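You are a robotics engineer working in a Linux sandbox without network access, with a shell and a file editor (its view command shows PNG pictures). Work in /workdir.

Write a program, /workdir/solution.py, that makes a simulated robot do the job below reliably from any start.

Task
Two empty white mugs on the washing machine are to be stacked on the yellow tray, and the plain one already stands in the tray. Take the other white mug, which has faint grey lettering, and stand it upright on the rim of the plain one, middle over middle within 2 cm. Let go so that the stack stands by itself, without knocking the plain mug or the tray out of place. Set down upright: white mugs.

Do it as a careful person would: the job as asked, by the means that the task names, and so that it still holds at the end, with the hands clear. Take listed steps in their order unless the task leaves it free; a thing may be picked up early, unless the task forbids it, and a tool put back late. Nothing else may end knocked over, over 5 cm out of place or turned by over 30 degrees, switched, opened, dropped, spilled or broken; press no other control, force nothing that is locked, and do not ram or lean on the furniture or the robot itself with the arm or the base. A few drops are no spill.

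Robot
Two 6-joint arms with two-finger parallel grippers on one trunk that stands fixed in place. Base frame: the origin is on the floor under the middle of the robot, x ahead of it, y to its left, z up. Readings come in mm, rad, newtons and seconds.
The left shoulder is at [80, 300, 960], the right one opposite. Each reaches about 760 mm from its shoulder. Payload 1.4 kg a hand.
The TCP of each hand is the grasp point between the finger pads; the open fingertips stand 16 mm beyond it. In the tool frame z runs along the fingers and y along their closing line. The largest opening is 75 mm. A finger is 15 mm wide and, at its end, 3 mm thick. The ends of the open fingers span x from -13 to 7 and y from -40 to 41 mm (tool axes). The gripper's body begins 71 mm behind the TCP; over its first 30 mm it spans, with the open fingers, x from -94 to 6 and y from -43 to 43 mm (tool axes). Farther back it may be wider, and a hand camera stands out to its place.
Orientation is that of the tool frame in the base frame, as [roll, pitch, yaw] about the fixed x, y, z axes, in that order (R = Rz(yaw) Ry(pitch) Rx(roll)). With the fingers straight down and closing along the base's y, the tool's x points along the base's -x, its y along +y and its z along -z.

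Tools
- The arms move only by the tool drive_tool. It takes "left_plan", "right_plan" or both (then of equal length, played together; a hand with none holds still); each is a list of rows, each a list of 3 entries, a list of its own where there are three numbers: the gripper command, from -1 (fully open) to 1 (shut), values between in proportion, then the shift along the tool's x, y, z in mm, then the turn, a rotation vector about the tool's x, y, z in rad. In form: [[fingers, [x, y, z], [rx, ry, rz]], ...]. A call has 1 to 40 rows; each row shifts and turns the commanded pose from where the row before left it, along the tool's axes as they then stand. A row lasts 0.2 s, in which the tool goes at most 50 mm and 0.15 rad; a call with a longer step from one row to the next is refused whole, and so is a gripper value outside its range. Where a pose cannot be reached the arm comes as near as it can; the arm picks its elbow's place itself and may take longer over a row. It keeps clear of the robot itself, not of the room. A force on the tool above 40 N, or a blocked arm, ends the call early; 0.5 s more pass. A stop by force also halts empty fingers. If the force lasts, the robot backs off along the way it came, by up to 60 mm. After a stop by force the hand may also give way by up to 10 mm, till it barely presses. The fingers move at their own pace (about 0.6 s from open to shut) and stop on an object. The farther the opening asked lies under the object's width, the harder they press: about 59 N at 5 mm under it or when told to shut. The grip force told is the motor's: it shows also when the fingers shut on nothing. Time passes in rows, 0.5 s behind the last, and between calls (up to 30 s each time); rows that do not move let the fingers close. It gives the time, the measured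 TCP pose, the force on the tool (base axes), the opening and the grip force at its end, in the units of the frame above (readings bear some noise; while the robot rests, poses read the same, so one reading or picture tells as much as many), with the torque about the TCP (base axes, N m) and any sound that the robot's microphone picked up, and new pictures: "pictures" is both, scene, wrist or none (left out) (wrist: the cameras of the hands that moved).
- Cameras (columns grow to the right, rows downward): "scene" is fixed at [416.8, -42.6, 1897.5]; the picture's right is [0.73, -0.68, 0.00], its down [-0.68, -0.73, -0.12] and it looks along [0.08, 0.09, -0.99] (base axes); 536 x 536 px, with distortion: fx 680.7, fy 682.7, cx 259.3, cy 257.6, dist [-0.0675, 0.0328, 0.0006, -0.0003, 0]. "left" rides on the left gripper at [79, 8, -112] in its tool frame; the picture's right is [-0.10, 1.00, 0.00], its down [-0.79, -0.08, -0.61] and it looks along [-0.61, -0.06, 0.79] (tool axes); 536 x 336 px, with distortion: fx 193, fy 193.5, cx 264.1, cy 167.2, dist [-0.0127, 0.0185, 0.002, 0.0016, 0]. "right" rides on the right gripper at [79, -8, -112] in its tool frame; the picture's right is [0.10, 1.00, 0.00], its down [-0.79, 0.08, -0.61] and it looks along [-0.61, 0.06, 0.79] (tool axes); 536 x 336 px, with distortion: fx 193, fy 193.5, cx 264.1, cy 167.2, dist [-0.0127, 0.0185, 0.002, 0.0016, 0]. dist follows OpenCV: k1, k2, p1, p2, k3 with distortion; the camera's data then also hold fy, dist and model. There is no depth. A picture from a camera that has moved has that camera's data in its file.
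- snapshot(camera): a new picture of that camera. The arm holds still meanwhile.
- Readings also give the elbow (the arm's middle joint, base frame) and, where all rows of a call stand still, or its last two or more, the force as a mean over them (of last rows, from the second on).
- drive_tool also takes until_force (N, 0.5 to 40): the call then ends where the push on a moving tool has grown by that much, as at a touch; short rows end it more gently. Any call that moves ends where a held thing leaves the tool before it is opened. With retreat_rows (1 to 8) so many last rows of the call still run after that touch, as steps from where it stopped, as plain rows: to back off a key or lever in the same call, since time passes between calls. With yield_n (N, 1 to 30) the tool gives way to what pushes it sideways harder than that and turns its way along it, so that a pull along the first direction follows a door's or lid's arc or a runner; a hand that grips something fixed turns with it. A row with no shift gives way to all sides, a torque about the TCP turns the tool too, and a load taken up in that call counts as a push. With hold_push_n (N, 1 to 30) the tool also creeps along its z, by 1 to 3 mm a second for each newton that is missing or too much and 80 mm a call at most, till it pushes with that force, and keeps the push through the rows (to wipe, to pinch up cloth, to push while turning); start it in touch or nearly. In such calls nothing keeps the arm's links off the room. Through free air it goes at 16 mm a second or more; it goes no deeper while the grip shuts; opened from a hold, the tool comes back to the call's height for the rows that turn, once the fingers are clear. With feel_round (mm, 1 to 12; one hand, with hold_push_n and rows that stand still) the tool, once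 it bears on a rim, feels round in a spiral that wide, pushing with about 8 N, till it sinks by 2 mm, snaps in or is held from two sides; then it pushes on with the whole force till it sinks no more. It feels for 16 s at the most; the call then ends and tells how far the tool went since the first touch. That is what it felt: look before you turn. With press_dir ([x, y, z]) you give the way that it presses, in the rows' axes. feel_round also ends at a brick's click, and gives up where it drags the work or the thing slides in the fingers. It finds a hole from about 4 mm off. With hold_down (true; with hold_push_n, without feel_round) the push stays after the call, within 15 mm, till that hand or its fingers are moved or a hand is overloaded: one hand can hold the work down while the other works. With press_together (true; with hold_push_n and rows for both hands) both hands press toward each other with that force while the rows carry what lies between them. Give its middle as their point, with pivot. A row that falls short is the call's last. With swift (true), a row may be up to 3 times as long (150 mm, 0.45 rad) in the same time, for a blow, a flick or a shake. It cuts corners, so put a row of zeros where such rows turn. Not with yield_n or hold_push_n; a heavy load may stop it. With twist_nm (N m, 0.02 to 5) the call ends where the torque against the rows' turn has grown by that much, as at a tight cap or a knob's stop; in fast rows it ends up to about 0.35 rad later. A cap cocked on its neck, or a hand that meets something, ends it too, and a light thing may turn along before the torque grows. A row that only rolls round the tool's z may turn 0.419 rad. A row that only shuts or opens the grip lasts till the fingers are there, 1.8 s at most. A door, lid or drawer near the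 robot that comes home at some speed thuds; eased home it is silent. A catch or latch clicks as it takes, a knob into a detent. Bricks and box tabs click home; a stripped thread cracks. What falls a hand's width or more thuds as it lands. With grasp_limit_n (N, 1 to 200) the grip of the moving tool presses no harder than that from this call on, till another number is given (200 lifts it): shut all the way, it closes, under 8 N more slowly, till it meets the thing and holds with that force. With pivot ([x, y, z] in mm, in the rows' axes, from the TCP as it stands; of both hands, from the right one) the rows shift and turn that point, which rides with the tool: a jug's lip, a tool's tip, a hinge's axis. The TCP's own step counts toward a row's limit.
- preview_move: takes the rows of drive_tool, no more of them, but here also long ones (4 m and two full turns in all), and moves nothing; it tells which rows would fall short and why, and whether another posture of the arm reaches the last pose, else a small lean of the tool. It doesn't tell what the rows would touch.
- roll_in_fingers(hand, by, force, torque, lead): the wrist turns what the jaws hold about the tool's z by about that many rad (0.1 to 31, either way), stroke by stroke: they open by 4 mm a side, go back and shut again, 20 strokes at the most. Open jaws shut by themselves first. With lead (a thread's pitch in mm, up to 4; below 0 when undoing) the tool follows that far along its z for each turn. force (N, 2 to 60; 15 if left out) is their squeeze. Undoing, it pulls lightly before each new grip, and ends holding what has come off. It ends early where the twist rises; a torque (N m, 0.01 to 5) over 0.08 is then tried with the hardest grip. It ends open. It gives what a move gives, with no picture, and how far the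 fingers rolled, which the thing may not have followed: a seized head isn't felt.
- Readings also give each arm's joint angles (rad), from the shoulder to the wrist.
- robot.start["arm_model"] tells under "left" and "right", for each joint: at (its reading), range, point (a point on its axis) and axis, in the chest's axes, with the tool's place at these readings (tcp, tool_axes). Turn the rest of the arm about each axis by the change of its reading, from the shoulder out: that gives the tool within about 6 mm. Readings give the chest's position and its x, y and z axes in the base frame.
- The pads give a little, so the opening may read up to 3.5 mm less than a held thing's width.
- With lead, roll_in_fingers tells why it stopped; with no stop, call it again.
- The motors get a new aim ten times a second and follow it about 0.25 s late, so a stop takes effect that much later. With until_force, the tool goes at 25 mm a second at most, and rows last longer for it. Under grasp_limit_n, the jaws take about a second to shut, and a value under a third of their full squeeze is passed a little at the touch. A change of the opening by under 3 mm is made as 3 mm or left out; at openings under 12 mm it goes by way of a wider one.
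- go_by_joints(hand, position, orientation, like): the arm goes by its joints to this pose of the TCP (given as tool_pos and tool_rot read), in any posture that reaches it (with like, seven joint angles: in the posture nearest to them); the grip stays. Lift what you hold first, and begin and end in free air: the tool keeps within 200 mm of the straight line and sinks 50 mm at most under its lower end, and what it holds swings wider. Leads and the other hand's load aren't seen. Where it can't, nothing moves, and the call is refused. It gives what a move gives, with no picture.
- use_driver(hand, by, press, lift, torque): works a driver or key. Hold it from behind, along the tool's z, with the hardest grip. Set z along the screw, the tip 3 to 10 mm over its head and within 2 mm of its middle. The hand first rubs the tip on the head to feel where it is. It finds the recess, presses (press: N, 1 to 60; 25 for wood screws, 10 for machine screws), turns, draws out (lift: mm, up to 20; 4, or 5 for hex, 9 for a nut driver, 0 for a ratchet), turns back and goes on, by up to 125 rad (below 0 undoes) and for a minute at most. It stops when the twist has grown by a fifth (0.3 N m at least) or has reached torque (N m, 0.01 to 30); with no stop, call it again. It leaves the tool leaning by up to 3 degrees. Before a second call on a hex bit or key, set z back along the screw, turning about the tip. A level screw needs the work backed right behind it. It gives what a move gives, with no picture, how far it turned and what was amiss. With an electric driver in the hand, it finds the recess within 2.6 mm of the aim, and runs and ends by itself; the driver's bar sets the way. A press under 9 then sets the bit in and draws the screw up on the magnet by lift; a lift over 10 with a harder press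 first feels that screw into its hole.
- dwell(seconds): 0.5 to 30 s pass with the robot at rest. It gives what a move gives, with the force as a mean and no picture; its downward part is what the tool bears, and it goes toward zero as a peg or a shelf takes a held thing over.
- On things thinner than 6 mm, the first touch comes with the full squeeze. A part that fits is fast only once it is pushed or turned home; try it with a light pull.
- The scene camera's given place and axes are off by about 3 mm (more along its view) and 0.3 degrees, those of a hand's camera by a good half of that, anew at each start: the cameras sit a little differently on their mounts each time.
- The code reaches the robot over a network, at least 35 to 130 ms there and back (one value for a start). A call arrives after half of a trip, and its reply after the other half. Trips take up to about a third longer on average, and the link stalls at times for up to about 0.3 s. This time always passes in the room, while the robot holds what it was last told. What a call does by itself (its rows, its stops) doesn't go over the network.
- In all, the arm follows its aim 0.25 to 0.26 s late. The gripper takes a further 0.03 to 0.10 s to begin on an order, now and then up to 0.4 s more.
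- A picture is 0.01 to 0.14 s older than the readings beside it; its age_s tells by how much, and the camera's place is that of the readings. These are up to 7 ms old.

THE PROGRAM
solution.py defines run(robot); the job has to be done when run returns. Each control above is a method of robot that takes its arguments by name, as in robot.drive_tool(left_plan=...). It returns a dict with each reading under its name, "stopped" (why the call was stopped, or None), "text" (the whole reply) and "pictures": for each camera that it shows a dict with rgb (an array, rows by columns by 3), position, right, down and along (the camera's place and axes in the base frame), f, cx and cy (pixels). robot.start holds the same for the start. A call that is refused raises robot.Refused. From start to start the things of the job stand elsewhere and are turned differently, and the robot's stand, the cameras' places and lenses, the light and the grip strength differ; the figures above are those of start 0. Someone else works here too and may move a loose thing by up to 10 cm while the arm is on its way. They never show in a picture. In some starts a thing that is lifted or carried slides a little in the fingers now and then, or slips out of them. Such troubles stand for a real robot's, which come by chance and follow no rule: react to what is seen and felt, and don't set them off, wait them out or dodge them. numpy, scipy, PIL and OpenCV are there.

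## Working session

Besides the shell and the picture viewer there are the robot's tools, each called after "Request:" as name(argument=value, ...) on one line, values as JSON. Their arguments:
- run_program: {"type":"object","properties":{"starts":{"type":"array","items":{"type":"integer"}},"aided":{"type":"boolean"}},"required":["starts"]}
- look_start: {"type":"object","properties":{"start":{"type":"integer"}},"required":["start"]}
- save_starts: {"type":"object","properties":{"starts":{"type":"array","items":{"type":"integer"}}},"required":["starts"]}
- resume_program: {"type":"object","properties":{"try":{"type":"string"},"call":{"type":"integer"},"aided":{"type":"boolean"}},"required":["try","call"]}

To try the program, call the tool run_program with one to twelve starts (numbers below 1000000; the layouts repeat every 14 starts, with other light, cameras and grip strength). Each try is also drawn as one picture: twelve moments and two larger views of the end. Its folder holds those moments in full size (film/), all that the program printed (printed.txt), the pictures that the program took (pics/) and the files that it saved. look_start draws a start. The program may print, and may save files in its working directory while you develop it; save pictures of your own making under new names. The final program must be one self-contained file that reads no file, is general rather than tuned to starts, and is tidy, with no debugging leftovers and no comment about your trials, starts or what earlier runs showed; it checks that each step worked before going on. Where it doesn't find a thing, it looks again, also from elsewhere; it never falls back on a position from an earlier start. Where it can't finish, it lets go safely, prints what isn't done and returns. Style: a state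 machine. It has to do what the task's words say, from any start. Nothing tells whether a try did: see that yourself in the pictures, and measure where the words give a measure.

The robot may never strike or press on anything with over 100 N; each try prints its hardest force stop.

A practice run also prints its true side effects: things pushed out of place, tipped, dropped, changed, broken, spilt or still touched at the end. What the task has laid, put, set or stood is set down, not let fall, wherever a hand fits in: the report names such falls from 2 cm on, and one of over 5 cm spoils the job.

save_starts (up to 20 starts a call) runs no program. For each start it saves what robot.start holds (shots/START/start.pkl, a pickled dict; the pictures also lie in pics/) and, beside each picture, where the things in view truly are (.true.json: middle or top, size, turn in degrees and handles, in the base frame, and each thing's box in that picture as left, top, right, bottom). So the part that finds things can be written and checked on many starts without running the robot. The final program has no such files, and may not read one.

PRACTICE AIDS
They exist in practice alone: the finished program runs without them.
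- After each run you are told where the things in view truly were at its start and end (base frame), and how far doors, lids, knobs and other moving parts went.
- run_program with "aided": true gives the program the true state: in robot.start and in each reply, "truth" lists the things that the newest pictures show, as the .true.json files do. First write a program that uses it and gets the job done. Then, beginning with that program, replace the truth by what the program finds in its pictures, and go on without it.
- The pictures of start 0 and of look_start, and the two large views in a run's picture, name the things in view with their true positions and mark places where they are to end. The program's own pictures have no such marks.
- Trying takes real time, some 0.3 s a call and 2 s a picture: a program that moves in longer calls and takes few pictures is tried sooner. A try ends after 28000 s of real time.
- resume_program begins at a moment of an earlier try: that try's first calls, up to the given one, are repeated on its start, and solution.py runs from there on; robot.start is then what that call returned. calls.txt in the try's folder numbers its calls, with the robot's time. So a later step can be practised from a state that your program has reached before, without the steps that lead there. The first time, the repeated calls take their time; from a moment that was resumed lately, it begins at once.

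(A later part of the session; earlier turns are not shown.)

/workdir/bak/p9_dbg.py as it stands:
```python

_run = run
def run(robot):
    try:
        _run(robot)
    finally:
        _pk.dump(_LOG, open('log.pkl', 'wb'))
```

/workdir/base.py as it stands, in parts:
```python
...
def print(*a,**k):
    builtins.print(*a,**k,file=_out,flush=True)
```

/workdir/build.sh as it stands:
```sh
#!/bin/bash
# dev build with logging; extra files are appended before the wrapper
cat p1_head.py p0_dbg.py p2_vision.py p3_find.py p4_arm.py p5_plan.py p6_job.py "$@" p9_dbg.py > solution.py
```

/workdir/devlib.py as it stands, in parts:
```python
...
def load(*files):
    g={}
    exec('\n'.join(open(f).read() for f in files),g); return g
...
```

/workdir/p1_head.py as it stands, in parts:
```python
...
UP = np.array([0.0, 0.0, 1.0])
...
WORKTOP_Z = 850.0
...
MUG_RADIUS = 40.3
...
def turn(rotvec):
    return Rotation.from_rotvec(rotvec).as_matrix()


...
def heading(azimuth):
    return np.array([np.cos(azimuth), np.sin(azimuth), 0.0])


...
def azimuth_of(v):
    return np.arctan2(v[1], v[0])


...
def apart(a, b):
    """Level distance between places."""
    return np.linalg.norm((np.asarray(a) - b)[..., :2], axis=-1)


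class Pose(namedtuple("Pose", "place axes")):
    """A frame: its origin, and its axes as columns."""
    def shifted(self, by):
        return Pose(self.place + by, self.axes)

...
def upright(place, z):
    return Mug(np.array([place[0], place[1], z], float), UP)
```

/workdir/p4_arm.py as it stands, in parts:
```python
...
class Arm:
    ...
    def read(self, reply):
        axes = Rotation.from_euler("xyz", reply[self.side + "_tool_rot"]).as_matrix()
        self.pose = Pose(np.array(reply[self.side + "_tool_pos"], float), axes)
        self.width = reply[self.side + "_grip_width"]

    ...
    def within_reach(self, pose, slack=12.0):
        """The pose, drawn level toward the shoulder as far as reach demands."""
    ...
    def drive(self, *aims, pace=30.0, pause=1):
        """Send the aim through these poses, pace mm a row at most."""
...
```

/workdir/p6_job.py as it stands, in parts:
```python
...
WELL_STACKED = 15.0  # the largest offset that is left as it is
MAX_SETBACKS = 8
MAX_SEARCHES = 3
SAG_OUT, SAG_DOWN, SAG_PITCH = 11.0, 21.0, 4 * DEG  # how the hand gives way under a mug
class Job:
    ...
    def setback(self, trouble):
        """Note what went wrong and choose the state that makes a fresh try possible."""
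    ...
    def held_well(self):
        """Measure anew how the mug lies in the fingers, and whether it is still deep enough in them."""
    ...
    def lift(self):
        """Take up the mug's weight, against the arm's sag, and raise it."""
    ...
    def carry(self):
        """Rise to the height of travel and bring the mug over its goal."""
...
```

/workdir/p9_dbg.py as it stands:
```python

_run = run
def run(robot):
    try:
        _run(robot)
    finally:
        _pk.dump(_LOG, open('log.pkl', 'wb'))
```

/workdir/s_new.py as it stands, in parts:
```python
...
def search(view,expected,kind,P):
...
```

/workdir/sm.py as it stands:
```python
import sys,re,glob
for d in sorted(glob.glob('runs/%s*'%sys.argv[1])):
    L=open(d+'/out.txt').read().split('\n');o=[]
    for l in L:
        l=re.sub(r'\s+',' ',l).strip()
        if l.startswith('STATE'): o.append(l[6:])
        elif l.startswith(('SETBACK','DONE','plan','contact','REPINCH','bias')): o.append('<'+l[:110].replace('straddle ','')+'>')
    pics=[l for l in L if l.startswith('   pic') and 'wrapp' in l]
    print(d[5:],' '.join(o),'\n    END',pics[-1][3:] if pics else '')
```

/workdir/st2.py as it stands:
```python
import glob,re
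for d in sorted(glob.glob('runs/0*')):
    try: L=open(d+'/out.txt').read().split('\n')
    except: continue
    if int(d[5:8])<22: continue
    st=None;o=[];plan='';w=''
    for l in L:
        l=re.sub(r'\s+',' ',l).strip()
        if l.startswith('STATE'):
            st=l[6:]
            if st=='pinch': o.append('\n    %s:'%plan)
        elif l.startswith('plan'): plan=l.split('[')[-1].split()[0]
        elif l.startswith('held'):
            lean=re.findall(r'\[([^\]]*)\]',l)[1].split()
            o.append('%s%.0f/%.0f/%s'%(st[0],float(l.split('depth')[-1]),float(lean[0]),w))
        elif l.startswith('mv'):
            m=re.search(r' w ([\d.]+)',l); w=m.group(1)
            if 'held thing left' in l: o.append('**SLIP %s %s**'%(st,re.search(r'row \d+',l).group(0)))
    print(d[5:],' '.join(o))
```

Request:
run_program(starts=[73,78,79,76,84], aided=true)

```text
start 73: the program ran to its end; ended at 149 s after 120 calls; force stops 0; side effects: none; picture: runs/028_start73/film.png
truly, at the start (base frame, mm): wrapped mug blank middle [591.0, -67.0, 898.0], turned 90.0 degrees; plain mug middle [567.0, 130.0, 902.0], turned 90.0 degrees; washing machine soap drawer middle [467.0, 236.0, 770.0], slid to 0.0 (shut 0.0, open 200.0); washing machine start button middle [384.0, -205.0, 760.0], slid to -0.0 (shut 0.0, open 2.0); tumble dryer start button middle [364.0, 435.0, 760.0], slid to -0.0 (shut 0.0, open 2.0); finished work tray middle [550.0, 130.0, 865.0], turned -180.0 degrees; washing machine power button middle [384.0, -100.0, 760.0], slid to -0.0 (shut 0.0, open 2.0); washing machine program dial middle [376.0, 55.0, 776.0], turned to -0.0 degrees (shut 0.0, open 315.0); tumble dryer power button middle [364.0, 540.0, 760.0], slid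 to -0.0 (shut 0.0, open 2.0); lint roller middle [520.0, 600.0, 876.0], turned 100.0 degrees; fabric softener middle [760.0, 170.0, 981.0], turned -100.0 degrees; laundry detergent middle [740.0, -70.0, 991.0], turned -90.0 degrees; lid middle [760.0, 170.0, 1098.0], turned -100.0 degrees
truly, at the end (base frame, mm): wrapped mug blank middle [564.0, 135.0, 999.0], turned 102.0 degrees; plain mug middle [567.0, 130.0, 902.0], turned 90.0 degrees; washing machine start button middle [384.0, -205.0, 760.0], slid to -0.0 (shut 0.0, open 2.0); washing machine soap drawer middle [467.0, 236.0, 770.0], slid to 0.0 (shut 0.0, open 200.0); washing machine power button middle [384.0, -100.0, 760.0], slid to -0.0 (shut 0.0, open 2.0); finished work tray middle [550.0, 130.0, 865.0], turned 180.0 degrees; washing machine program dial middle [376.0, 55.0, 776.0], turned to -0.0 degrees (shut 0.0, open 315.0)
truly, parts that move: washing machine soap drawer slides from 0 (shut) to 200 (open) mm: 0 at the start, 0 to 0 on the way, 0 at the end; washing machine start button slides from 0 (shut) to 2 (open) mm: -0 at the start, -0 to -0 on the way, -0 at the end; tumble dryer start button slides from 0 (shut) to 2 (open) mm: -0 at the start, -0 to -0 on the way, -0 at the end; washing machine power button slides from 0 (shut) to 2 (open) mm: -0 at the start, -0 to -0 on the way, -0 at the end; washing machine program dial turns from 0 (shut) to 315 (open) degrees: -0 at the start, -0 to -0 on the way, -0 at the end; tumble dryer power button slides from 0 (shut) to 2 (open) mm: -0 at the start, -0 to -0 on the way, -0 at the end
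Setback: forced low
Setback: the mug was lost from its place as the fingers came down
Setback: forced high
Done: the mug stands on the plain one, 3 mm from its middle.

start 78: the program ran to its end; ended at 170 s after 131 calls; force stops 0; side effects: none; picture: runs/028_start78/film.png
truly, at the start (base frame, mm): wrapped mug blank middle [546.0, -137.0, 898.0], turned 90.0 degrees; plain mug middle [567.0, 80.0, 902.0], turned 90.0 degrees; washing machine start button middle [384.0, -255.0, 760.0], slid to -0.0 (shut 0.0, open 2.0); tumble dryer start button middle [364.0, 385.0, 760.0], slid to -0.0 (shut 0.0, open 2.0); washing machine soap drawer middle [467.0, 186.0, 770.0], slid to 0.0 (shut 0.0, open 200.0); washing machine power button middle [384.0, -150.0, 760.0], slid to -0.0 (shut 0.0, open 2.0); tumble dryer power button middle [364.0, 490.0, 760.0], slid to -0.0 (shut 0.0, open 2.0); finished work tray middle [550.0, 80.0, 865.0], turned -180.0 degrees; washing machine program dial middle [376.0, 5.0, 776.0], turned to -0.0 degrees (shut 0.0, open 315.0); lint roller middle [520.0, 550.0, 876.0], turned 100.0 degrees; laundry detergent middle [740.0, -120.0, 991.0], turned -90.0 degrees; fabric softener middle [760.0, 120.0, 981.0], turned -100.0 degrees
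truly, at the end (base frame, mm): wrapped mug blank middle [568.0, 80.0, 999.0], turned 90.0 degrees; plain mug middle [567.0, 80.0, 902.0], turned 90.0 degrees; washing machine start button middle [384.0, -255.0, 760.0], slid to -0.0 (shut 0.0, open 2.0); washing machine soap drawer middle [467.0, 186.0, 770.0], slid to 0.0 (shut 0.0, open 200.0); washing machine power button middle [384.0, -150.0, 760.0], slid to -0.0 (shut 0.0, open 2.0); lint roller middle [520.0, 550.0, 876.0], turned 100.0 degrees; finished work tray middle [550.0, 80.0, 865.0], turned -180.0 degrees; washing machine program dial middle [376.0, 5.0, 776.0], turned to -0.0 degrees (shut 0.0, open 315.0)
truly, parts that move: washing machine start button slides from 0 (shut) to 2 (open) mm: -0 at the start, -0 to -0 on the way, -0 at the end; tumble dryer start button slides from 0 (shut) to 2 (open) mm: -0 at the start, -0 to -0 on the way, -0 at the end; washing machine soap drawer slides from 0 (shut) to 200 (open) mm: 0 at the start, 0 to 0 on the way, 0 at the end; washing machine power button slides from 0 (shut) to 2 (open) mm: -0 at the start, -0 to -0 on the way, -0 at the end; tumble dryer power button slides from 0 (shut) to 2 (open) mm: -0 at the start, -0 to -0 on the way, -0 at the end; washing machine program dial turns from 0 (shut) to 315 (open) degrees: -0 at the start, -0 to -0 on the way, -0 at the end
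Setback: forced low
Setback: forced high
Done: the mug stands on the plain one, 3 mm from its middle.

start 79: the program ran to its end; ended at 210 s after 148 calls; force stops 0; side effects: mug blank tipped; mug blank was dropped, not set down; picture: runs/028_start79/film.png
truly, at the start (base frame, mm): wrapped mug blank middle [542.0, -67.0, 898.0], turned 90.0 degrees; plain mug middle [517.0, 130.0, 902.0], turned 90.0 degrees; washing machine soap drawer middle [417.0, 236.0, 770.0], slid to 0.0 (shut 0.0, open 200.0); washing machine start button middle [334.0, -205.0, 760.0], slid to -0.0 (shut 0.0, open 2.0); finished work tray middle [500.0, 130.0, 865.0], turned -180.0 degrees; washing machine power button middle [334.0, -100.0, 760.0], slid to -0.0 (shut 0.0, open 2.0); washing machine program dial middle [326.0, 55.0, 776.0], turned to -0.0 degrees (shut 0.0, open 315.0); lint roller middle [470.0, 600.0, 876.0], turned 100.0 degrees; fabric softener middle [710.0, 170.0, 981.0], turned -100.0 degrees; laundry detergent middle [690.0, -70.0, 991.0], turned -90.0 degrees; lid middle [710.0, 170.0, 1098.0], turned -100.0 degrees; lid middle [690.0, -70.0, 1116.0], turned -90.0 degrees
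truly, at the end (base frame, mm): wrapped mug blank middle [590.0, -38.0, 881.0], turned 55.0 degrees; plain mug middle [516.0, 132.0, 902.0], turned 90.0 degrees; washing machine soap drawer middle [417.0, 236.0, 770.0], slid to 0.0 (shut 0.0, open 200.0); washing machine start button middle [334.0, -205.0, 760.0], slid to -0.0 (shut 0.0, open 2.0); finished work tray middle [498.0, 135.0, 865.0], turned 179.0 degrees; washing machine power button middle [334.0, -100.0, 760.0], slid to -0.0 (shut 0.0, open 2.0); washing machine program dial middle [326.0, 55.0, 776.0], turned to -0.0 degrees (shut 0.0, open 315.0); fabric softener middle [710.0, 170.0, 981.0], turned -100.0 degrees; lid middle [710.0, 170.0, 1098.0], turned -100.0 degrees
truly, parts that move: washing machine soap drawer slides from 0 (shut) to 200 (open) mm: 0 at the start, 0 to 0 on the way, 0 at the end; washing machine start button slides from 0 (shut) to 2 (open) mm: -0 at the start, -0 to -0 on the way, -0 at the end; washing machine power button slides from 0 (shut) to 2 (open) mm: -0 at the start, -0 to -0 on the way, -0 at the end; washing machine program dial turns from 0 (shut) to 315 (open) degrees: -0 at the start, -0 to -0 on the way, -0 at the end; tumble dryer start button slides from 0 (shut) to 2 (open) mm: -0 at the start, -0 to -0 on the way, -0 at the end; tumble dryer program dial turns from 0 (shut) to 315 (open) degrees: -0 at the start, -0 to -0 on the way, -0 at the end
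Setback: the arm halted (stopped in row 8 (left hand): the held thing left the tool; the commanded pose is now the measured one)
Setback: forced low
Setback: forced high
Setback: the arm halted (stopped in row 8 (left hand): the held thing left the tool; the commanded pose is now the measured one)
Setback: the two mugs were not both found standing upright
Setback: the two mugs were not both found standing upright
Setback: the two mugs were not both found standing upright
Not done: the lettered mug does not stand on the middle of the plain one. Last setback: the two mugs were not both found standing upright.

start 76: the program ran to its end; ended at 233 s after 171 calls; force stops 0; side effects: none; picture: runs/028_start76/film.png
truly, at the start (base frame, mm): wrapped mug blank middle [535.0, -192.0, 898.0], turned 90.0 degrees; plain mug middle [517.0, 130.0, 902.0], turned 90.0 degrees; washing machine soap drawer middle [417.0, 236.0, 770.0], slid to 0.0 (shut 0.0, open 200.0); washing machine start button middle [334.0, -205.0, 760.0], slid to -0.0 (shut 0.0, open 2.0); finished work tray middle [500.0, 130.0, 865.0], turned -180.0 degrees; washing machine power button middle [334.0, -100.0, 760.0], slid to -0.0 (shut 0.0, open 2.0); washing machine program dial middle [326.0, 55.0, 776.0], turned to -0.0 degrees (shut 0.0, open 315.0); lint roller middle [470.0, 600.0, 876.0], turned 100.0 degrees; fabric softener middle [710.0, 170.0, 981.0], turned -100.0 degrees; laundry detergent middle [690.0, -70.0, 991.0], turned -90.0 degrees; lid middle [710.0, 170.0, 1098.0], turned -100.0 degrees; tumble dryer program dial middle [306.0, 695.0, 776.0], turned to -0.0 degrees (shut 0.0, open 315.0); lid middle [690.0, -70.0, 1116.0], turned -90.0 degrees
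truly, at the end (base frame, mm): wrapped mug blank middle [514.0, 142.0, 999.0], turned 129.0 degrees; plain mug middle [517.0, 130.0, 902.0], turned 90.0 degrees; washing machine start button middle [334.0, -205.0, 760.0], slid to -0.0 (shut 0.0, open 2.0); washing machine soap drawer middle [417.0, 236.0, 770.0], slid to 0.0 (shut 0.0, open 200.0); finished work tray middle [500.0, 130.0, 865.0], turned -180.0 degrees; washing machine power button middle [334.0, -100.0, 760.0], slid to -0.0 (shut 0.0, open 2.0); washing machine program dial middle [326.0, 55.0, 776.0], turned to -0.0 degrees (shut 0.0, open 315.0); lint roller middle [470.0, 600.0, 876.0], turned 100.0 degrees; fabric softener middle [710.0, 170.0, 981.0], turned -100.0 degrees; tumble dryer program dial middle [306.0, 695.0, 776.0], turned to -0.0 degrees (shut 0.0, open 315.0); lid middle [710.0, 170.0, 1098.0], turned -100.0 degrees
truly, parts that move: washing machine soap drawer slides from 0 (shut) to 200 (open) mm: 0 at the start, 0 to 0 on the way, 0 at the end; washing machine start button slides from 0 (shut) to 2 (open) mm: -0 at the start, -0 to -0 on the way, -0 at the end; washing machine power button slides from 0 (shut) to 2 (open) mm: -0 at the start, -0 to -0 on the way, -0 at the end; washing machine program dial turns from 0 (shut) to 315 (open) degrees: -0 at the start, -0 to -0 on the way, -0 at the end; tumble dryer program dial turns from 0 (shut) to 315 (open) degrees: -0 at the start, -0 to -0 on the way, -0 at the end
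Setback: forced low
Setback: forced high
Done: the mug stands on the plain one, 2 mm from its middle.

start 84: the program ran to its end; ended at 285 s after 225 calls; force stops 0; side effects: none; picture: runs/028_start84/film.png
truly, at the start (base frame, mm): wrapped mug blank middle [582.0, -97.0, 898.0], turned 90.0 degrees; plain mug middle [617.0, 130.0, 902.0], turned 90.0 degrees; washing machine start button middle [434.0, -205.0, 760.0], slid to -0.0 (shut 0.0, open 2.0); washing machine soap drawer middle [517.0, 236.0, 770.0], slid to 0.0 (shut 0.0, open 200.0); tumble dryer start button middle [414.0, 435.0, 760.0], slid to -0.0 (shut 0.0, open 2.0); washing machine power button middle [434.0, -100.0, 760.0], slid to -0.0 (shut 0.0, open 2.0); finished work tray middle [600.0, 130.0, 865.0], turned -180.0 degrees; washing machine program dial middle [426.0, 55.0, 776.0], turned to -0.0 degrees (shut 0.0, open 315.0); tumble dryer power button middle [414.0, 540.0, 760.0], slid to -0.0 (shut 0.0, open 2.0); lint roller middle [570.0, 600.0, 876.0], turned 100.0 degrees; fabric softener middle [810.0, 170.0, 981.0], turned -100.0 degrees
truly, at the end (base frame, mm): wrapped mug blank middle [616.0, 137.0, 999.0], turned 107.0 degrees; plain mug middle [617.0, 130.0, 902.0], turned 90.0 degrees; washing machine start button middle [434.0, -205.0, 760.0], slid to -0.0 (shut 0.0, open 2.0); washing machine soap drawer middle [517.0, 236.0, 770.0], slid to 0.0 (shut 0.0, open 200.0); washing machine program dial middle [426.0, 55.0, 776.0], turned to -0.0 degrees (shut 0.0, open 315.0); washing machine power button middle [434.0, -100.0, 760.0], slid to -0.0 (shut 0.0, open 2.0); finished work tray middle [600.0, 130.0, 865.0], turned -180.0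 degrees; lint roller middle [570.0, 600.0, 876.0], turned 100.0 degrees
truly, parts that move: washing machine start button slides from 0 (shut) to 2 (open) mm: -0 at the start, -0 to -0 on the way, -0 at the end; washing machine soap drawer slides from 0 (shut) to 200 (open) mm: 0 at the start, 0 to 0 on the way, 0 at the end; tumble dryer start button slides from 0 (shut) to 2 (open) mm: -0 at the start, -0 to -0 on the way, -0 at the end; washing machine power button slides from 0 (shut) to 2 (open) mm: -0 at the start, -0 to -0 on the way, -0 at the end; washing machine program dial turns from 0 (shut) to 315 (open) degrees: -0 at the start, -0 to -0 on the way, -0 at the end; tumble dryer power button slides from 0 (shut) to 2 (open) mm: -0 at the start, -0 to -0 on the way, -0 at the end
Setback: forced low
Setback: forced high
Setback: the arm halted (stopped in row 8 (left hand): the held thing left the tool; the commanded pose is now the measured one)
Setback: the arm halted (stopped in row 8 (left hand): the held thing left the tool; the commanded pose is now the measured one)
Setback: the mug was not seen to lie well in the fingers
Done: the mug stands on the plain one, 2 mm from its middle.
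```

```bash
cd /workdir && python3 sm.py 028 | sed 's/the arm halted (stopped in//g; s/: the held thing left[^>]*>/ SLIP>/g' | sed 's/<bias[^>]*>//g' | cut -c1-1500; python3 st2.py | sed -n '/^028/,$p' | cut -c1-170; grep -h -A1 "STATE release" runs/028*/out.txt | grep pic | sed 's/ \+/ /g' | cut -c1-70
```

```text
028_start73 clear_view survey plan <plan handle 0 [551.4 131.8 951. ] left 1 [ 39. -31.7 -24.4]> approach straddle  pinch lift carry <SETBACK forced low> put_back lower release withdraw survey plan <plan handle 9 [551.4 131.7 951. ] left 1 [ 42. -21.5 -24.5]> approach straddle <SETBACK the mug was lost from its place as the fingers came down> withdraw survey plan <plan handle 6 [551.4 131.8 951. ] left 1 [ 42. -25.1 -24.4]> approach straddle  pinch lift carry <SETBACK forced high> put_back lower release withdraw survey plan <plan handle 15 [551.4 131.8 951. ] left 1 [ 42. -15.1 -24.4]> approach straddle  pinch lift carry align lower <contact gap -1.1> release withdraw survey inspect <DONE 3.4105349673102676> 
    END pic 35 scene  wrapp [547 131 951] yaw 12 tilt 0 plain [550 130 854] yaw 0 tilt 0
028_start76 clear_view survey plan <plan handle 0 [477.7 -78.3 850. ] right 1 [56. 18.3 32.9]> approach straddle  pinch lift carry <SETBACK forced low> put_back lower release withdraw survey plan <plan handle 6 [482.2 -78.9 850. ] right 1 [56. 18. 32.5]> approach straddle  pinch lift carry align lower release withdraw survey plan <plan handle 21 [495.2 127.6 951. ] left 1 [56. -7.8 -6.7]> approach straddle  pinch lift carry <SETBACK forced high> put_back lower release withdraw survey plan <plan handle 27 [495.2 127.6 951. ] left 1 [56. -7.9 -6.7]> approach straddle  pinch lift carry align lower <contact gap -0.7> release withdraw survey inspect <DONE 1.6943741360170066>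 
    END pic 44 scene  wrapp [501 131 951] yaw 39 tilt 0 plain [500 130 854] yaw 0 tilt 0
028_start78 clear_view survey plan <plan handle 0 [549.5 84.8 951. ] left 1 [ 39. -29.2 -29.4]> approach straddle  pinch lift carry <SETBACK forced low> put_back lower release withdraw survey plan <plan handle 0 [549.5 84.8 951. ] left 1 [ 36. -29.3 -29.4]> approach straddle  pinch lift carry <SETBACK forced high> put_back lower release withdraw survey plan <plan handle 12 [549.5 84.8 951. ] left 1 [ 36. -19.3 -29.4]> approach straddle  pinch lift carry align lower <contact gap -1.5> release withdraw survey inspect <DONE 2.77860580377387> 
    END pic 37 scene  wrapp [551 80 951] yaw 0 tilt 0 plain [550 80 854] yaw 0 tilt 0
028_start79 clear_view survey plan <plan handle 0 [503.2 130.3 951. ] left 1 [ 50. -24.2 -36.1]> approach straddle  pinch lift <SETBACK  row 8 (left hand) SLIP> withdraw survey plan <plan handle 0 [503.2 130.3 951. ] left 1 [ 50. -22.6 -36.1]> approach straddle  pinch lift carry <SETBACK forced low> put_back lower release withdraw survey plan <plan handle 3 [503.2 130.3 951. ] left 1 [ 50. -22.5 -36.1]> approach straddle  pinch lift carry <SETBACK forced high> put_back lower release withdraw survey plan <plan handle 12 [503.2 130.3 951. ] left 1 [ 50. -22.4 -36.1]> approach straddle  pinch lift <SETBACK  row 8 (left hand) SLIP> withdraw survey look_around <SETBACK the two mugs were not both found standing upright> withdraw survey look_around <SETBACK the two mugs were not both found standing upright> withdraw survey look_around <SETBACK the two mugs were not both found standing upright> give_up 
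    END pic 38 right  wrapp [576 -28 833] yaw -35 tilt 90 plain [499 132 854] yaw 0 tilt 0
028_start84 clear_view survey plan <plan handle -3 [600.8 139.4 951. ] left 1 [ 33. -34. -22.4]> approach straddle  pinch lift carry <SETBACK forced low> put_back lower release withdraw survey plan <plan handle 6 [600.8 139.4 951. ] left 1 [ 33. -24.1 -22.4]> approach straddle  pinch <REPINCH 8.0 35.5> straddle  pinch lift carry <SETBACK forced high> put_back lower release withdraw survey plan <plan handle 15 [600.8 139.4 951. ] left 1 [ 33. -13.9 -22.4]> approach straddle  pinch lift <SETBACK  row 8 (left hand) SLIP> withdraw survey plan <plan handle 21 [600.8 139.4 951. ] left 1 [ 33. -13.2 -22.4]> approach straddle  pinch lift <SETBACK  row 8 (left hand) SLIP> withdraw survey plan <plan handle 36 [600.8 139.4 951. ] left -1 [ 30. -39.7 -50.6]> approach straddle  pinch lift carry align <SETBACK the mug was not seen to lie well in the fingers> put_back align lower release withdraw survey plan <plan handle 30 [600.9 139.4 951. ] left 1 [ 33. -2.3 -22.4]> approach straddle  pinch lift carry align lower <contact gap 0.2> release withdraw survey inspect <DONE 2.3566390206084824> 
    END pic 68 scene  wrapp [600 132 951] yaw 17 tilt 0 plain [600 130 854] yaw 0 tilt 0
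028_start73 
    39.: p9/-1/6.1 l10/-3/6.1 
    42.: p14/-1/6.5 l12/-0/6.5 c12/1/6.5 
    42.: p10/-1/6.5 l10/0/6.5 c11/-1/6.5 a10/-2/6.5 a10/-2/6.5 l10/-1/6.5
028_start76 
    56.: p20/-1/5.0 l19/1/5.0 
    56.: p21/1/5.9 l21/1/5.9 a22/-0/5.9 a22/-1/5.9 
    56.: p19/-1/5.9 l19/-1/5.9 c19/-1/5.9 
    56.: p19/-2/4.6 l18/-2/4.6 c18/-2/4.6 a19/-3/4.6 a19/-3/4.6 l19/-2/4.6
028_start78 
    39.: p12/-0/7.8 l11/0/7.6 
    36.: p7/0/6.8 l8/-2/6.8 c7/-0/6.8 
    36.: p8/0/7.2 l10/-3/7.2 c8/0/7.2 a7/2/7.0 a9/-1/7.0 a9/-2/7.0 l9/-1/7.0
028_start79 
    50.: p16/-0/6.7 **SLIP lift row 8** 
    50.: p16/-0/7.0 l15/-3/6.2 
    50.: p16/1/7.3 l16/0/7.3 c16/-3/6.4 
    50.: p15/-0/6.4 **SLIP lift row 8**
028_start84 
    33.: p8/-1/7.1 l8/-3/7.1 
    33.: 
    33.: p3/-1/6.4 l4/-3/6.4 c3/-0/6.4 
    33.: p4/-0/6.6 **SLIP lift row 8** 
    33.: p5/-1/6.2 **SLIP lift row 8** 
    30.: p7/0/7.1 l6/0/7.1 c7/-0/7.1 a5/-6/5.7 a5/-5/5.7 a5/-5/5.7 a5/-5/5.7 
    33.: p5/-0/6.9 l5/-1/6.9 c5/-0/6.9 a2/-6/5.9 a3/-6/5.9 l3/-6/5.9
 pic 7 scene wrapp [573 -64 851] yaw 8 tilt 2 plain [550 130 854] yaw 
 pic 19 scene wrapp [488 -52 854] yaw 14 tilt 4 plain [550 130 854] ya
 pic 34 scene wrapp [547 131 952] yaw 12 tilt 0 plain [550 130 854] ya
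 pic 7 scene wrapp [524 -191 853] yaw 4 tilt 2 plain [500 130 854] yaw
 pic 19 scene wrapp [487 -76 851] yaw 22 tilt 1 plain [500 130 854] ya
 pic 28 scene wrapp [484 -76 851] yaw 31 tilt 0 plain [500 130 854] ya
 pic 43 scene wrapp [500 131 953] yaw 39 tilt 1 plain [500 130 854] ya
 pic 8 scene wrapp [532 -140 853] yaw -2 tilt 2 plain [550 80 854] yaw
 pic 18 scene wrapp [532 -142 851] yaw 6 tilt 1 plain [550 80 854] yaw
 pic 36 scene wrapp [551 80 953] yaw 0 tilt 1 plain [550 80 854] yaw 0
 pic 13 scene wrapp [528 -48 851] yaw 5 tilt 0 plain [500 130 854] yaw
 pic 23 scene wrapp [529 -47 852] yaw 11 tilt 2 plain [500 130 854] ya
 pic 7 scene wrapp [564 -99 852] yaw 4 tilt 2 plain [600 130 854] yaw 
 pic 20 scene wrapp [567 -96 854] yaw 15 tilt 4 plain [600 130 854] ya
 pic 51 scene wrapp [572 -81 851] yaw 27 tilt 1 plain [600 130 854] ya
 pic 67 scene wrapp [600 132 952] yaw 17 tilt 1 plain [600 130 854] ya
```

```bash
cd /workdir && tac runs/028_start79/out.txt | awk '/STATE pinch/{print; exit} {print}' | tac | head -30 | sed 's/ \+/ /g' | cut -c1-220
```

```text
STATE pinch
 mv l 163.8 [547.7 -16.2 935.7] lag [1.4 1. 7.9] [-0.2 -1.1 0. ] F [-3.8 0.2 0. ] w 6.4 slack 34 
 pic 29 left wrapp [532 -49 851] yaw 17 tilt 2 plain [500 130 854] yaw 0 tilt 0
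 fit hand [531.6 -51.4 854.8] d [ 1.9 -3.6 0.7] lean [0.3 1.2] match 0.51 seen 1.00
 held [ -1.9 -36.3 16.6] [-0.4 2.1] depth 15.3
STATE lift
 mv l 168.2 [ 546.6 -15. 1005.8] lag [ 5.9 0.6 13.8] [-0.2 -2.7 0.3] F [-0.4 0.4 0.1] w 0.0 slack 13 stopped in row 8 (left hand): the held thing left the tool; the commanded pose is now the measured one 
SETBACK the arm halted (stopped in row 8 (left hand): the held thing left the tool; the commanded pose is now the measured one)
STATE withdraw
 mv l 169.9 [ 501.8 4.4 1008.8] lag [-0.9 -1.5 4.9] [-0.1 -0.8 -0.1] F [ 8.2 -0.4 2.8] w 0.0 slack 75 
 mv l 172.9 [ 313.8 326.3 1008.5] lag [-4.2 2.4 1.6] [-0.2 0.5 0.1] F [ 1.6 -0.7 1.4] w 44.2 slack 157 
STATE survey
 pic 30 scene wrapp [576 -28 833] yaw -35 tilt 90 plain [499 132 854] yaw 0 tilt 0
 survey [503.5 132.5 850. ] None
STATE look_around
 mv l 176.4 [ 318.2 230.4 1117.1] lag [-0.9 -2.3 4.7] [-0.1 0.3 -0.6] F [-1.7 1.1 -2.1] w 44.2 slack 98 
 pic 31 left wrapp [576 -28 833] yaw -35 tilt 90 plain [499 132 854] yaw 0 tilt 0
 mv l 178.6 [ 310.9 326.1 1009.2] lag [-1.3 1.5 0.7] [0.6 0.5 0.2] F [-2. -1. 0.2] w 44.2 slack 154 
 around [array([499.4, 135. , 856.5]), None] [array([499.4, 135. , 856.5])]
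 mv r 181.3 [ 321.5 -225.8 1119.3] lag [ 0.4 1.6 -1.4] [ 0.1 -0.5 0.8] F [-0.2 0.3 -1.7] w 75.0 slack 102 
 pic 32 right wrapp [576 -28 833] yaw -35 tilt 90 plain [499 132 854] yaw 0 tilt 0
 mv r 183.5 [ 307.8 -326.4 1008.9] lag [ 3.1 -1.9 -5.1] [ 0.3 0.3 -0.2] F [ 0.2 -1. 1.7] w 75.0 slack 160 
 around [None, None] []
SETBACK the two mugs were not both found standing upright
STATE withdraw
 mv l 185.2 [ 309.3 329.5 1006.5] lag [-0.4 1.8 -0.6] [0.7 0.3 0.2] F [ 1.8 -0.3 2.6] w 44.2 slack 157 
STATE survey
 pic 33 scene wrapp [576 -28 833] yaw -35 tilt 90 plain [499 132 854] yaw 0 tilt 0
 survey [503.5 132.5 850. ] None
STATE look_around
```

View /workdir/runs/028_start79/film.png

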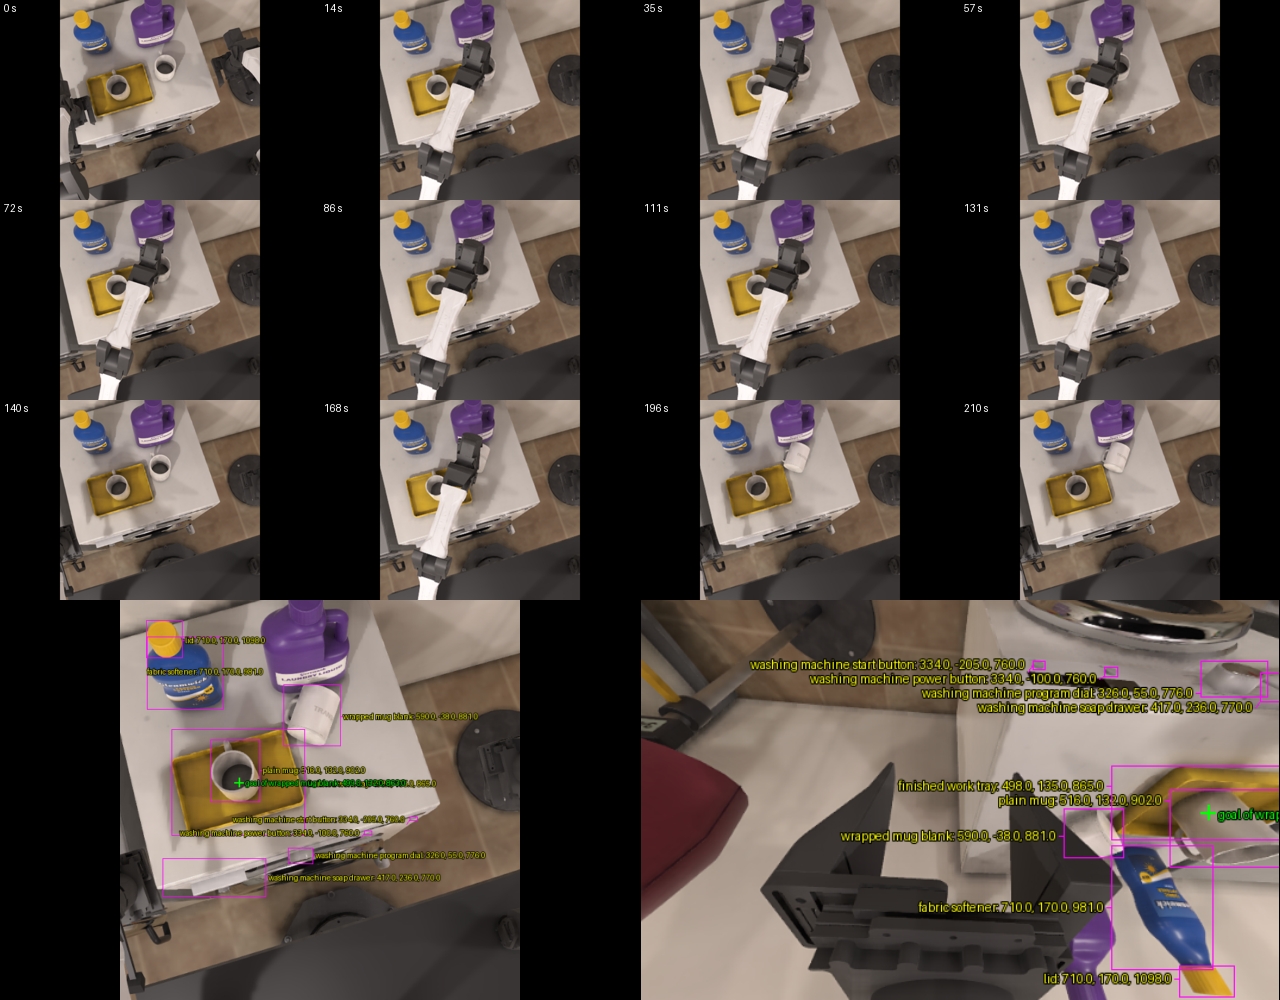

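```bash
cd /workdir && python3 - <<'EOF'
import pickle,glob,json,numpy as np,re
for d in sorted(glob.glob('runs/0*')):
    try: L=open(d+'/out.txt').read().split('\n')
    except: continue
    if int(d[5:8])<9: continue
    last=None;pend=None;plan=None
    for l in L:
        s=re.sub(r'\s+',' ',l).strip()
        if s.startswith('plan'): plan=s.split(']')[1].split('[')[0].strip()+' '+s.split('[')[-1]
        m=re.search(r'wrapp \[(\S+) (\S+) (\S+)\] yaw (\S+) tilt (\S+)(?: plain \[(\S+) (\S+))?',s)
        if m:
            v=[float(x) if x else np.nan for x in m.groups()]
            if pend: print(d[5:],plan,'from',last[:3],'rel plain',last[0]-last[5],last[1]-last[6],'toolz',pend,'-> d',v[0]-last[0],v[1]-last[1],'tilt',v[4],'plain d',v[5]-last[5],v[6]-last[6]);pend=None
            last=v
        if s.startswith('mv') and 'held thing left' in s: pend=re.search(r'\[ ?\S+ \S+ (\S+) ?\]',s).group(1)+' '+re.search(r'row \d+',s).group(0)
t=json.load(open(glob.glob('shots/9/**/*scene*.true.json',recursive=True)[0]))
t=t['things'] if isinstance(t,dict) else t
print([x for x in t if 'tray' in x['name']])
EOF
```

```text
010_start8 left 1  39. -19.7 -29.5] from [512.0, -132.0, 851.0] rel plain -38.0 -212.0 toolz 1044.1 row 8 -> d 0.0 11.0 tilt 0.0 plain d 0.0 0.0
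012_start17 left 1  46. -37. -4.3] from [480.0, -70.0, 851.0] rel plain -70.0 -200.0 toolz 1002.9 row 8 -> d 8.0 19.0 tilt 0.0 plain d 0.0 0.0
012_start17 left 1  46. -34.8 -4.3] from [483.0, -49.0, 886.0] rel plain -67.0 -179.0 toolz 1124.6 row 6 -> d 126.0 10.0 tilt 90.0 plain d 1.0 14.0
022_start15 left -1  36. -56.4 -60.8] from [451.0, -206.0, 992.0] rel plain -49.0 -286.0 toolz 1126. row 9 -> d -34.0 105.0 tilt 0.0 plain d 0.0 0.0
022_start8 left 1  39. -36.3 -29.5] from [430.0, -151.0, 877.0] rel plain -120.0 -231.0 toolz 1107.6 row 5 -> d 21.0 26.0 tilt 0.0 plain d 0.0 0.0
022_start8 left 1  39. -23. -29.5] from [448.0, -124.0, 877.0] rel plain -102.0 -204.0 toolz 1078.8 row 3 -> d 8.0 14.0 tilt 0.0 plain d 0.0 0.0
024_start59 left 1  42. -21. -23.8] from [574.0, -67.0, 851.0] rel plain 24.0 -197.0 toolz 1015.4 row 7 -> d 12.0 12.0 tilt 0.0 plain d 0.0 0.0
025_start57 left 1  42. -32.3 -51.4] from [410.0, -217.0, 851.0] rel plain -90.0 -297.0 toolz 1002.6 row 8 -> d 22.0 55.0 tilt 0.0 plain d 0.0 0.0
025_start67 left 1  36. -34.4 -8.6] from [548.0, -88.0, 851.0] rel plain -52.0 -268.0 toolz 1003.5 row 8 -> d -2.0 3.0 tilt 0.0 plain d 0.0 0.0
026_start11 left 1  36. -34.8 -18.8] from [557.0, -88.0, 851.0] rel plain -43.0 -268.0 toolz 996.7 row 8 -> d -2.0 5.0 tilt 0.0 plain d 0.0 0.0
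026_start11 left 1  36. -34.5 -18.8] from [557.0, -82.0, 851.0] rel plain -43.0 -262.0 toolz 1007. row 8 -> d 21.0 30.0 tilt 0.0 plain d 0.0 0.0
027_start74 left 1  50. -29.5 -26.5] from [384.0, -136.0, 862.0] rel plain -116.0 -266.0 toolz 1015.4 row 6 -> d 3.0 38.0 tilt 0.0 plain d 0.0 0.0
027_start75 right -1 56. 14.5 33.7] from [458.0, -152.0, 898.0] rel plain -42.0 -282.0 toolz 1013.5 row 5 -> d 22.0 26.0 tilt 0.0 plain d 0.0 0.0
027_start80 left 1  42. -28.3 -9.9] from [451.0, -194.0, 852.0] rel plain -99.0 -274.0 toolz 1028.2 row 8 -> d 29.0 47.0 tilt 0.0 plain d 0.0 0.0
027_start84 left 1  33. -34. -22.4] from [567.0, -101.0, 851.0] rel plain -33.0 -231.0 toolz 1032.7 row 7 -> d 0.0 3.0 tilt 0.0 plain d 0.0 0.0
028_start79 left 1  50. -24.2 -36.1] from [526.0, -67.0, 851.0] rel plain 26.0 -197.0 toolz 999. row 8 -> d 5.0 16.0 tilt 0.0 plain d 0.0 0.0
028_start79 left 1  50. -22.4 -36.1] from [532.0, -49.0, 851.0] rel plain 32.0 -179.0 toolz 1005.8 row 8 -> d 44.0 21.0 tilt 90.0 plain d -1.0 2.0
028_start84 left 1  33. -13.9 -22.4] from [572.0, -99.0, 851.0] rel plain -28.0 -229.0 toolz 1028.8 row 8 -> d -4.0 10.0 tilt 0.0 plain d 0.0 0.0
028_start84 left 1  33. -13.2 -22.4] from [573.0, -94.0, 852.0] rel plain -27.0 -224.0 toolz 1009.1 row 8 -> d -1.0 14.0 tilt 0.0 plain d 0.0 0.0
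[{'name': 'finished work tray', 'centre': [500.0, 130.0, 865.0], 'size': [160.0, 240.0, 30.0], 'yaw': -180.0, 'tilt': 0, 'foot_top_z': [850.0, 880.0], 'box': [66, 193, 256, 370]}]
```

```bash
cd /workdir && python3 - <<'EOF'
import json,glob
t=json.load(open(glob.glob('shots/9/**/*scene*.true.json',recursive=True)[0]))
t=t['things'] if isinstance(t,dict) else t
for x in t: print(x['name'],x['centre'],x['size'],x['yaw'])
EOF
grep -n "def lift" -A16 p6_job.py
```

```text
wrapped mug blank [542.0, -67.0, 898.0] [81.0, 115.0, 97.0] 90.0
plain mug [517.0, 130.0, 902.0] [81.0, 115.0, 97.0] 90.0
339:    def lift(self):
340-        """Take up the mug's weight, against the arm's sag, and raise it."""
341-        arm = self.arm
342-        self.moves += 1
343-        self.plain_hidden, self.reseats = False, 0
344-        outward = heading(azimuth_of(arm.aim.place - arm.base))
345-        loaded = Pose(arm.aim.place + SAG_OUT * outward + SAG_DOWN * UP,
346-                      turn(SAG_PITCH * np.cross(outward, UP)) @ arm.aim.axes)
347-        arm.drive(arm.within_reach(loaded, 3), arm.within_reach(loaded.shifted(55 * UP - 8 * outward), 6), pace=12)
348-        if not self.held_well():
349-            return self.setback("the mug slid too far in the fingers as it was lifted")
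350-        return self.carry
351-
352-    def carry(self):
353-        """Rise to the height of travel and bring the mug over its goal."""
354-        arm, grip = self.arm, self.grip
355-        here = self.held_in_scene().footTraceback (most recent call last):
  File "<stdin>", line 4, in <module>
KeyError: 'size'
```

```bash
cd /workdir && python3 - <<'EOF'
import json,glob
t=json.load(open(glob.glob('shots/9/**/*scene*.true.json',recursive=True)[0]))
t=t['things'] if isinstance(t,dict) else t
for x in t: print(x['name'],x['centre'],x.get('size'),x.get('yaw'))
EOF
```

```text
wrapped mug blank [542.0, -67.0, 898.0] [81.0, 115.0, 97.0] 90.0
plain mug [517.0, 130.0, 902.0] [81.0, 115.0, 97.0] 90.0
washing machine soap drawer [417.0, 236.0, 770.0] None None
washing machine start button [334.0, -205.0, 760.0] None None
finished work tray [500.0, 130.0, 865.0] [160.0, 240.0, 30.0] -180.0
washing machine power button [334.0, -100.0, 760.0] None None
washing machine program dial [326.0, 55.0, 776.0] None None
lint roller [470.0, 600.0, 876.0] [217.0, 51.0, 51.0] 100.0
fabric softener [710.0, 170.0, 981.0] [112.0, 66.0, 263.0] -100.0
laundry detergent [690.0, -70.0, 991.0] [165.0, 92.0, 283.0] -90.0
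lid [710.0, 170.0, 1098.0] [50.0, 50.0, 36.0] -100.0
lid [690.0, -70.0, 1116.0] [58.0, 58.0, 40.0] -90.0
```

```bash
cd /workdir && python3 - <<'EOF'
s=open('p6_job.py').read()
old=s[s.index("    def lift(self):"):s.index("    def carry(")]
new='''    def lift(self):
        """Take up the mug's weight, against the arm's sag, and raise it: away from the tray, if that is close."""
        arm = self.arm
        self.moves += 1
        self.plain_hidden, self.reseats = False, 0
        aside = np.zeros(3)
        if apart(self.lettered.foot, self.home.foot) < MUG_RADIUS:
            beside = self.home.foot[1] - self.plain.foot[1]
            aside[1] = np.sign(beside) * np.clip(TRAY_BERTH - abs(beside), 0, 55)
            self.home = upright(self.home.foot + aside, WORKTOP_Z)
        outward = heading(azimuth_of(arm.aim.place - arm.base))
        loaded = Pose(arm.aim.place + SAG_OUT * outward + SAG_DOWN * UP,
                      turn(SAG_PITCH * np.cross(outward, UP)) @ arm.aim.axes)
        arm.drive(arm.within_reach(loaded, 3), arm.within_reach(loaded.shifted(12 * UP), 3),
                  arm.within_reach(loaded.shifted(55 * UP - 8 * outward + aside), 6), pace=12.5)
        if not self.held_well():
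            return self.setback("the mug slid too far in the fingers as it was lifted")
        return self.carry

'''
s=s.replace(old,new)
s=s.replace("MAX_SETBACKS = 8\n","TRAY_BERTH = 230.0  # this far beside the plain mug, the other one is well clear of the tray's edge\nMAX_SETBACKS = 8\n")
open('p6_job.py','w').write(s)
EOF
./build.sh
```

```text
(no output)
```

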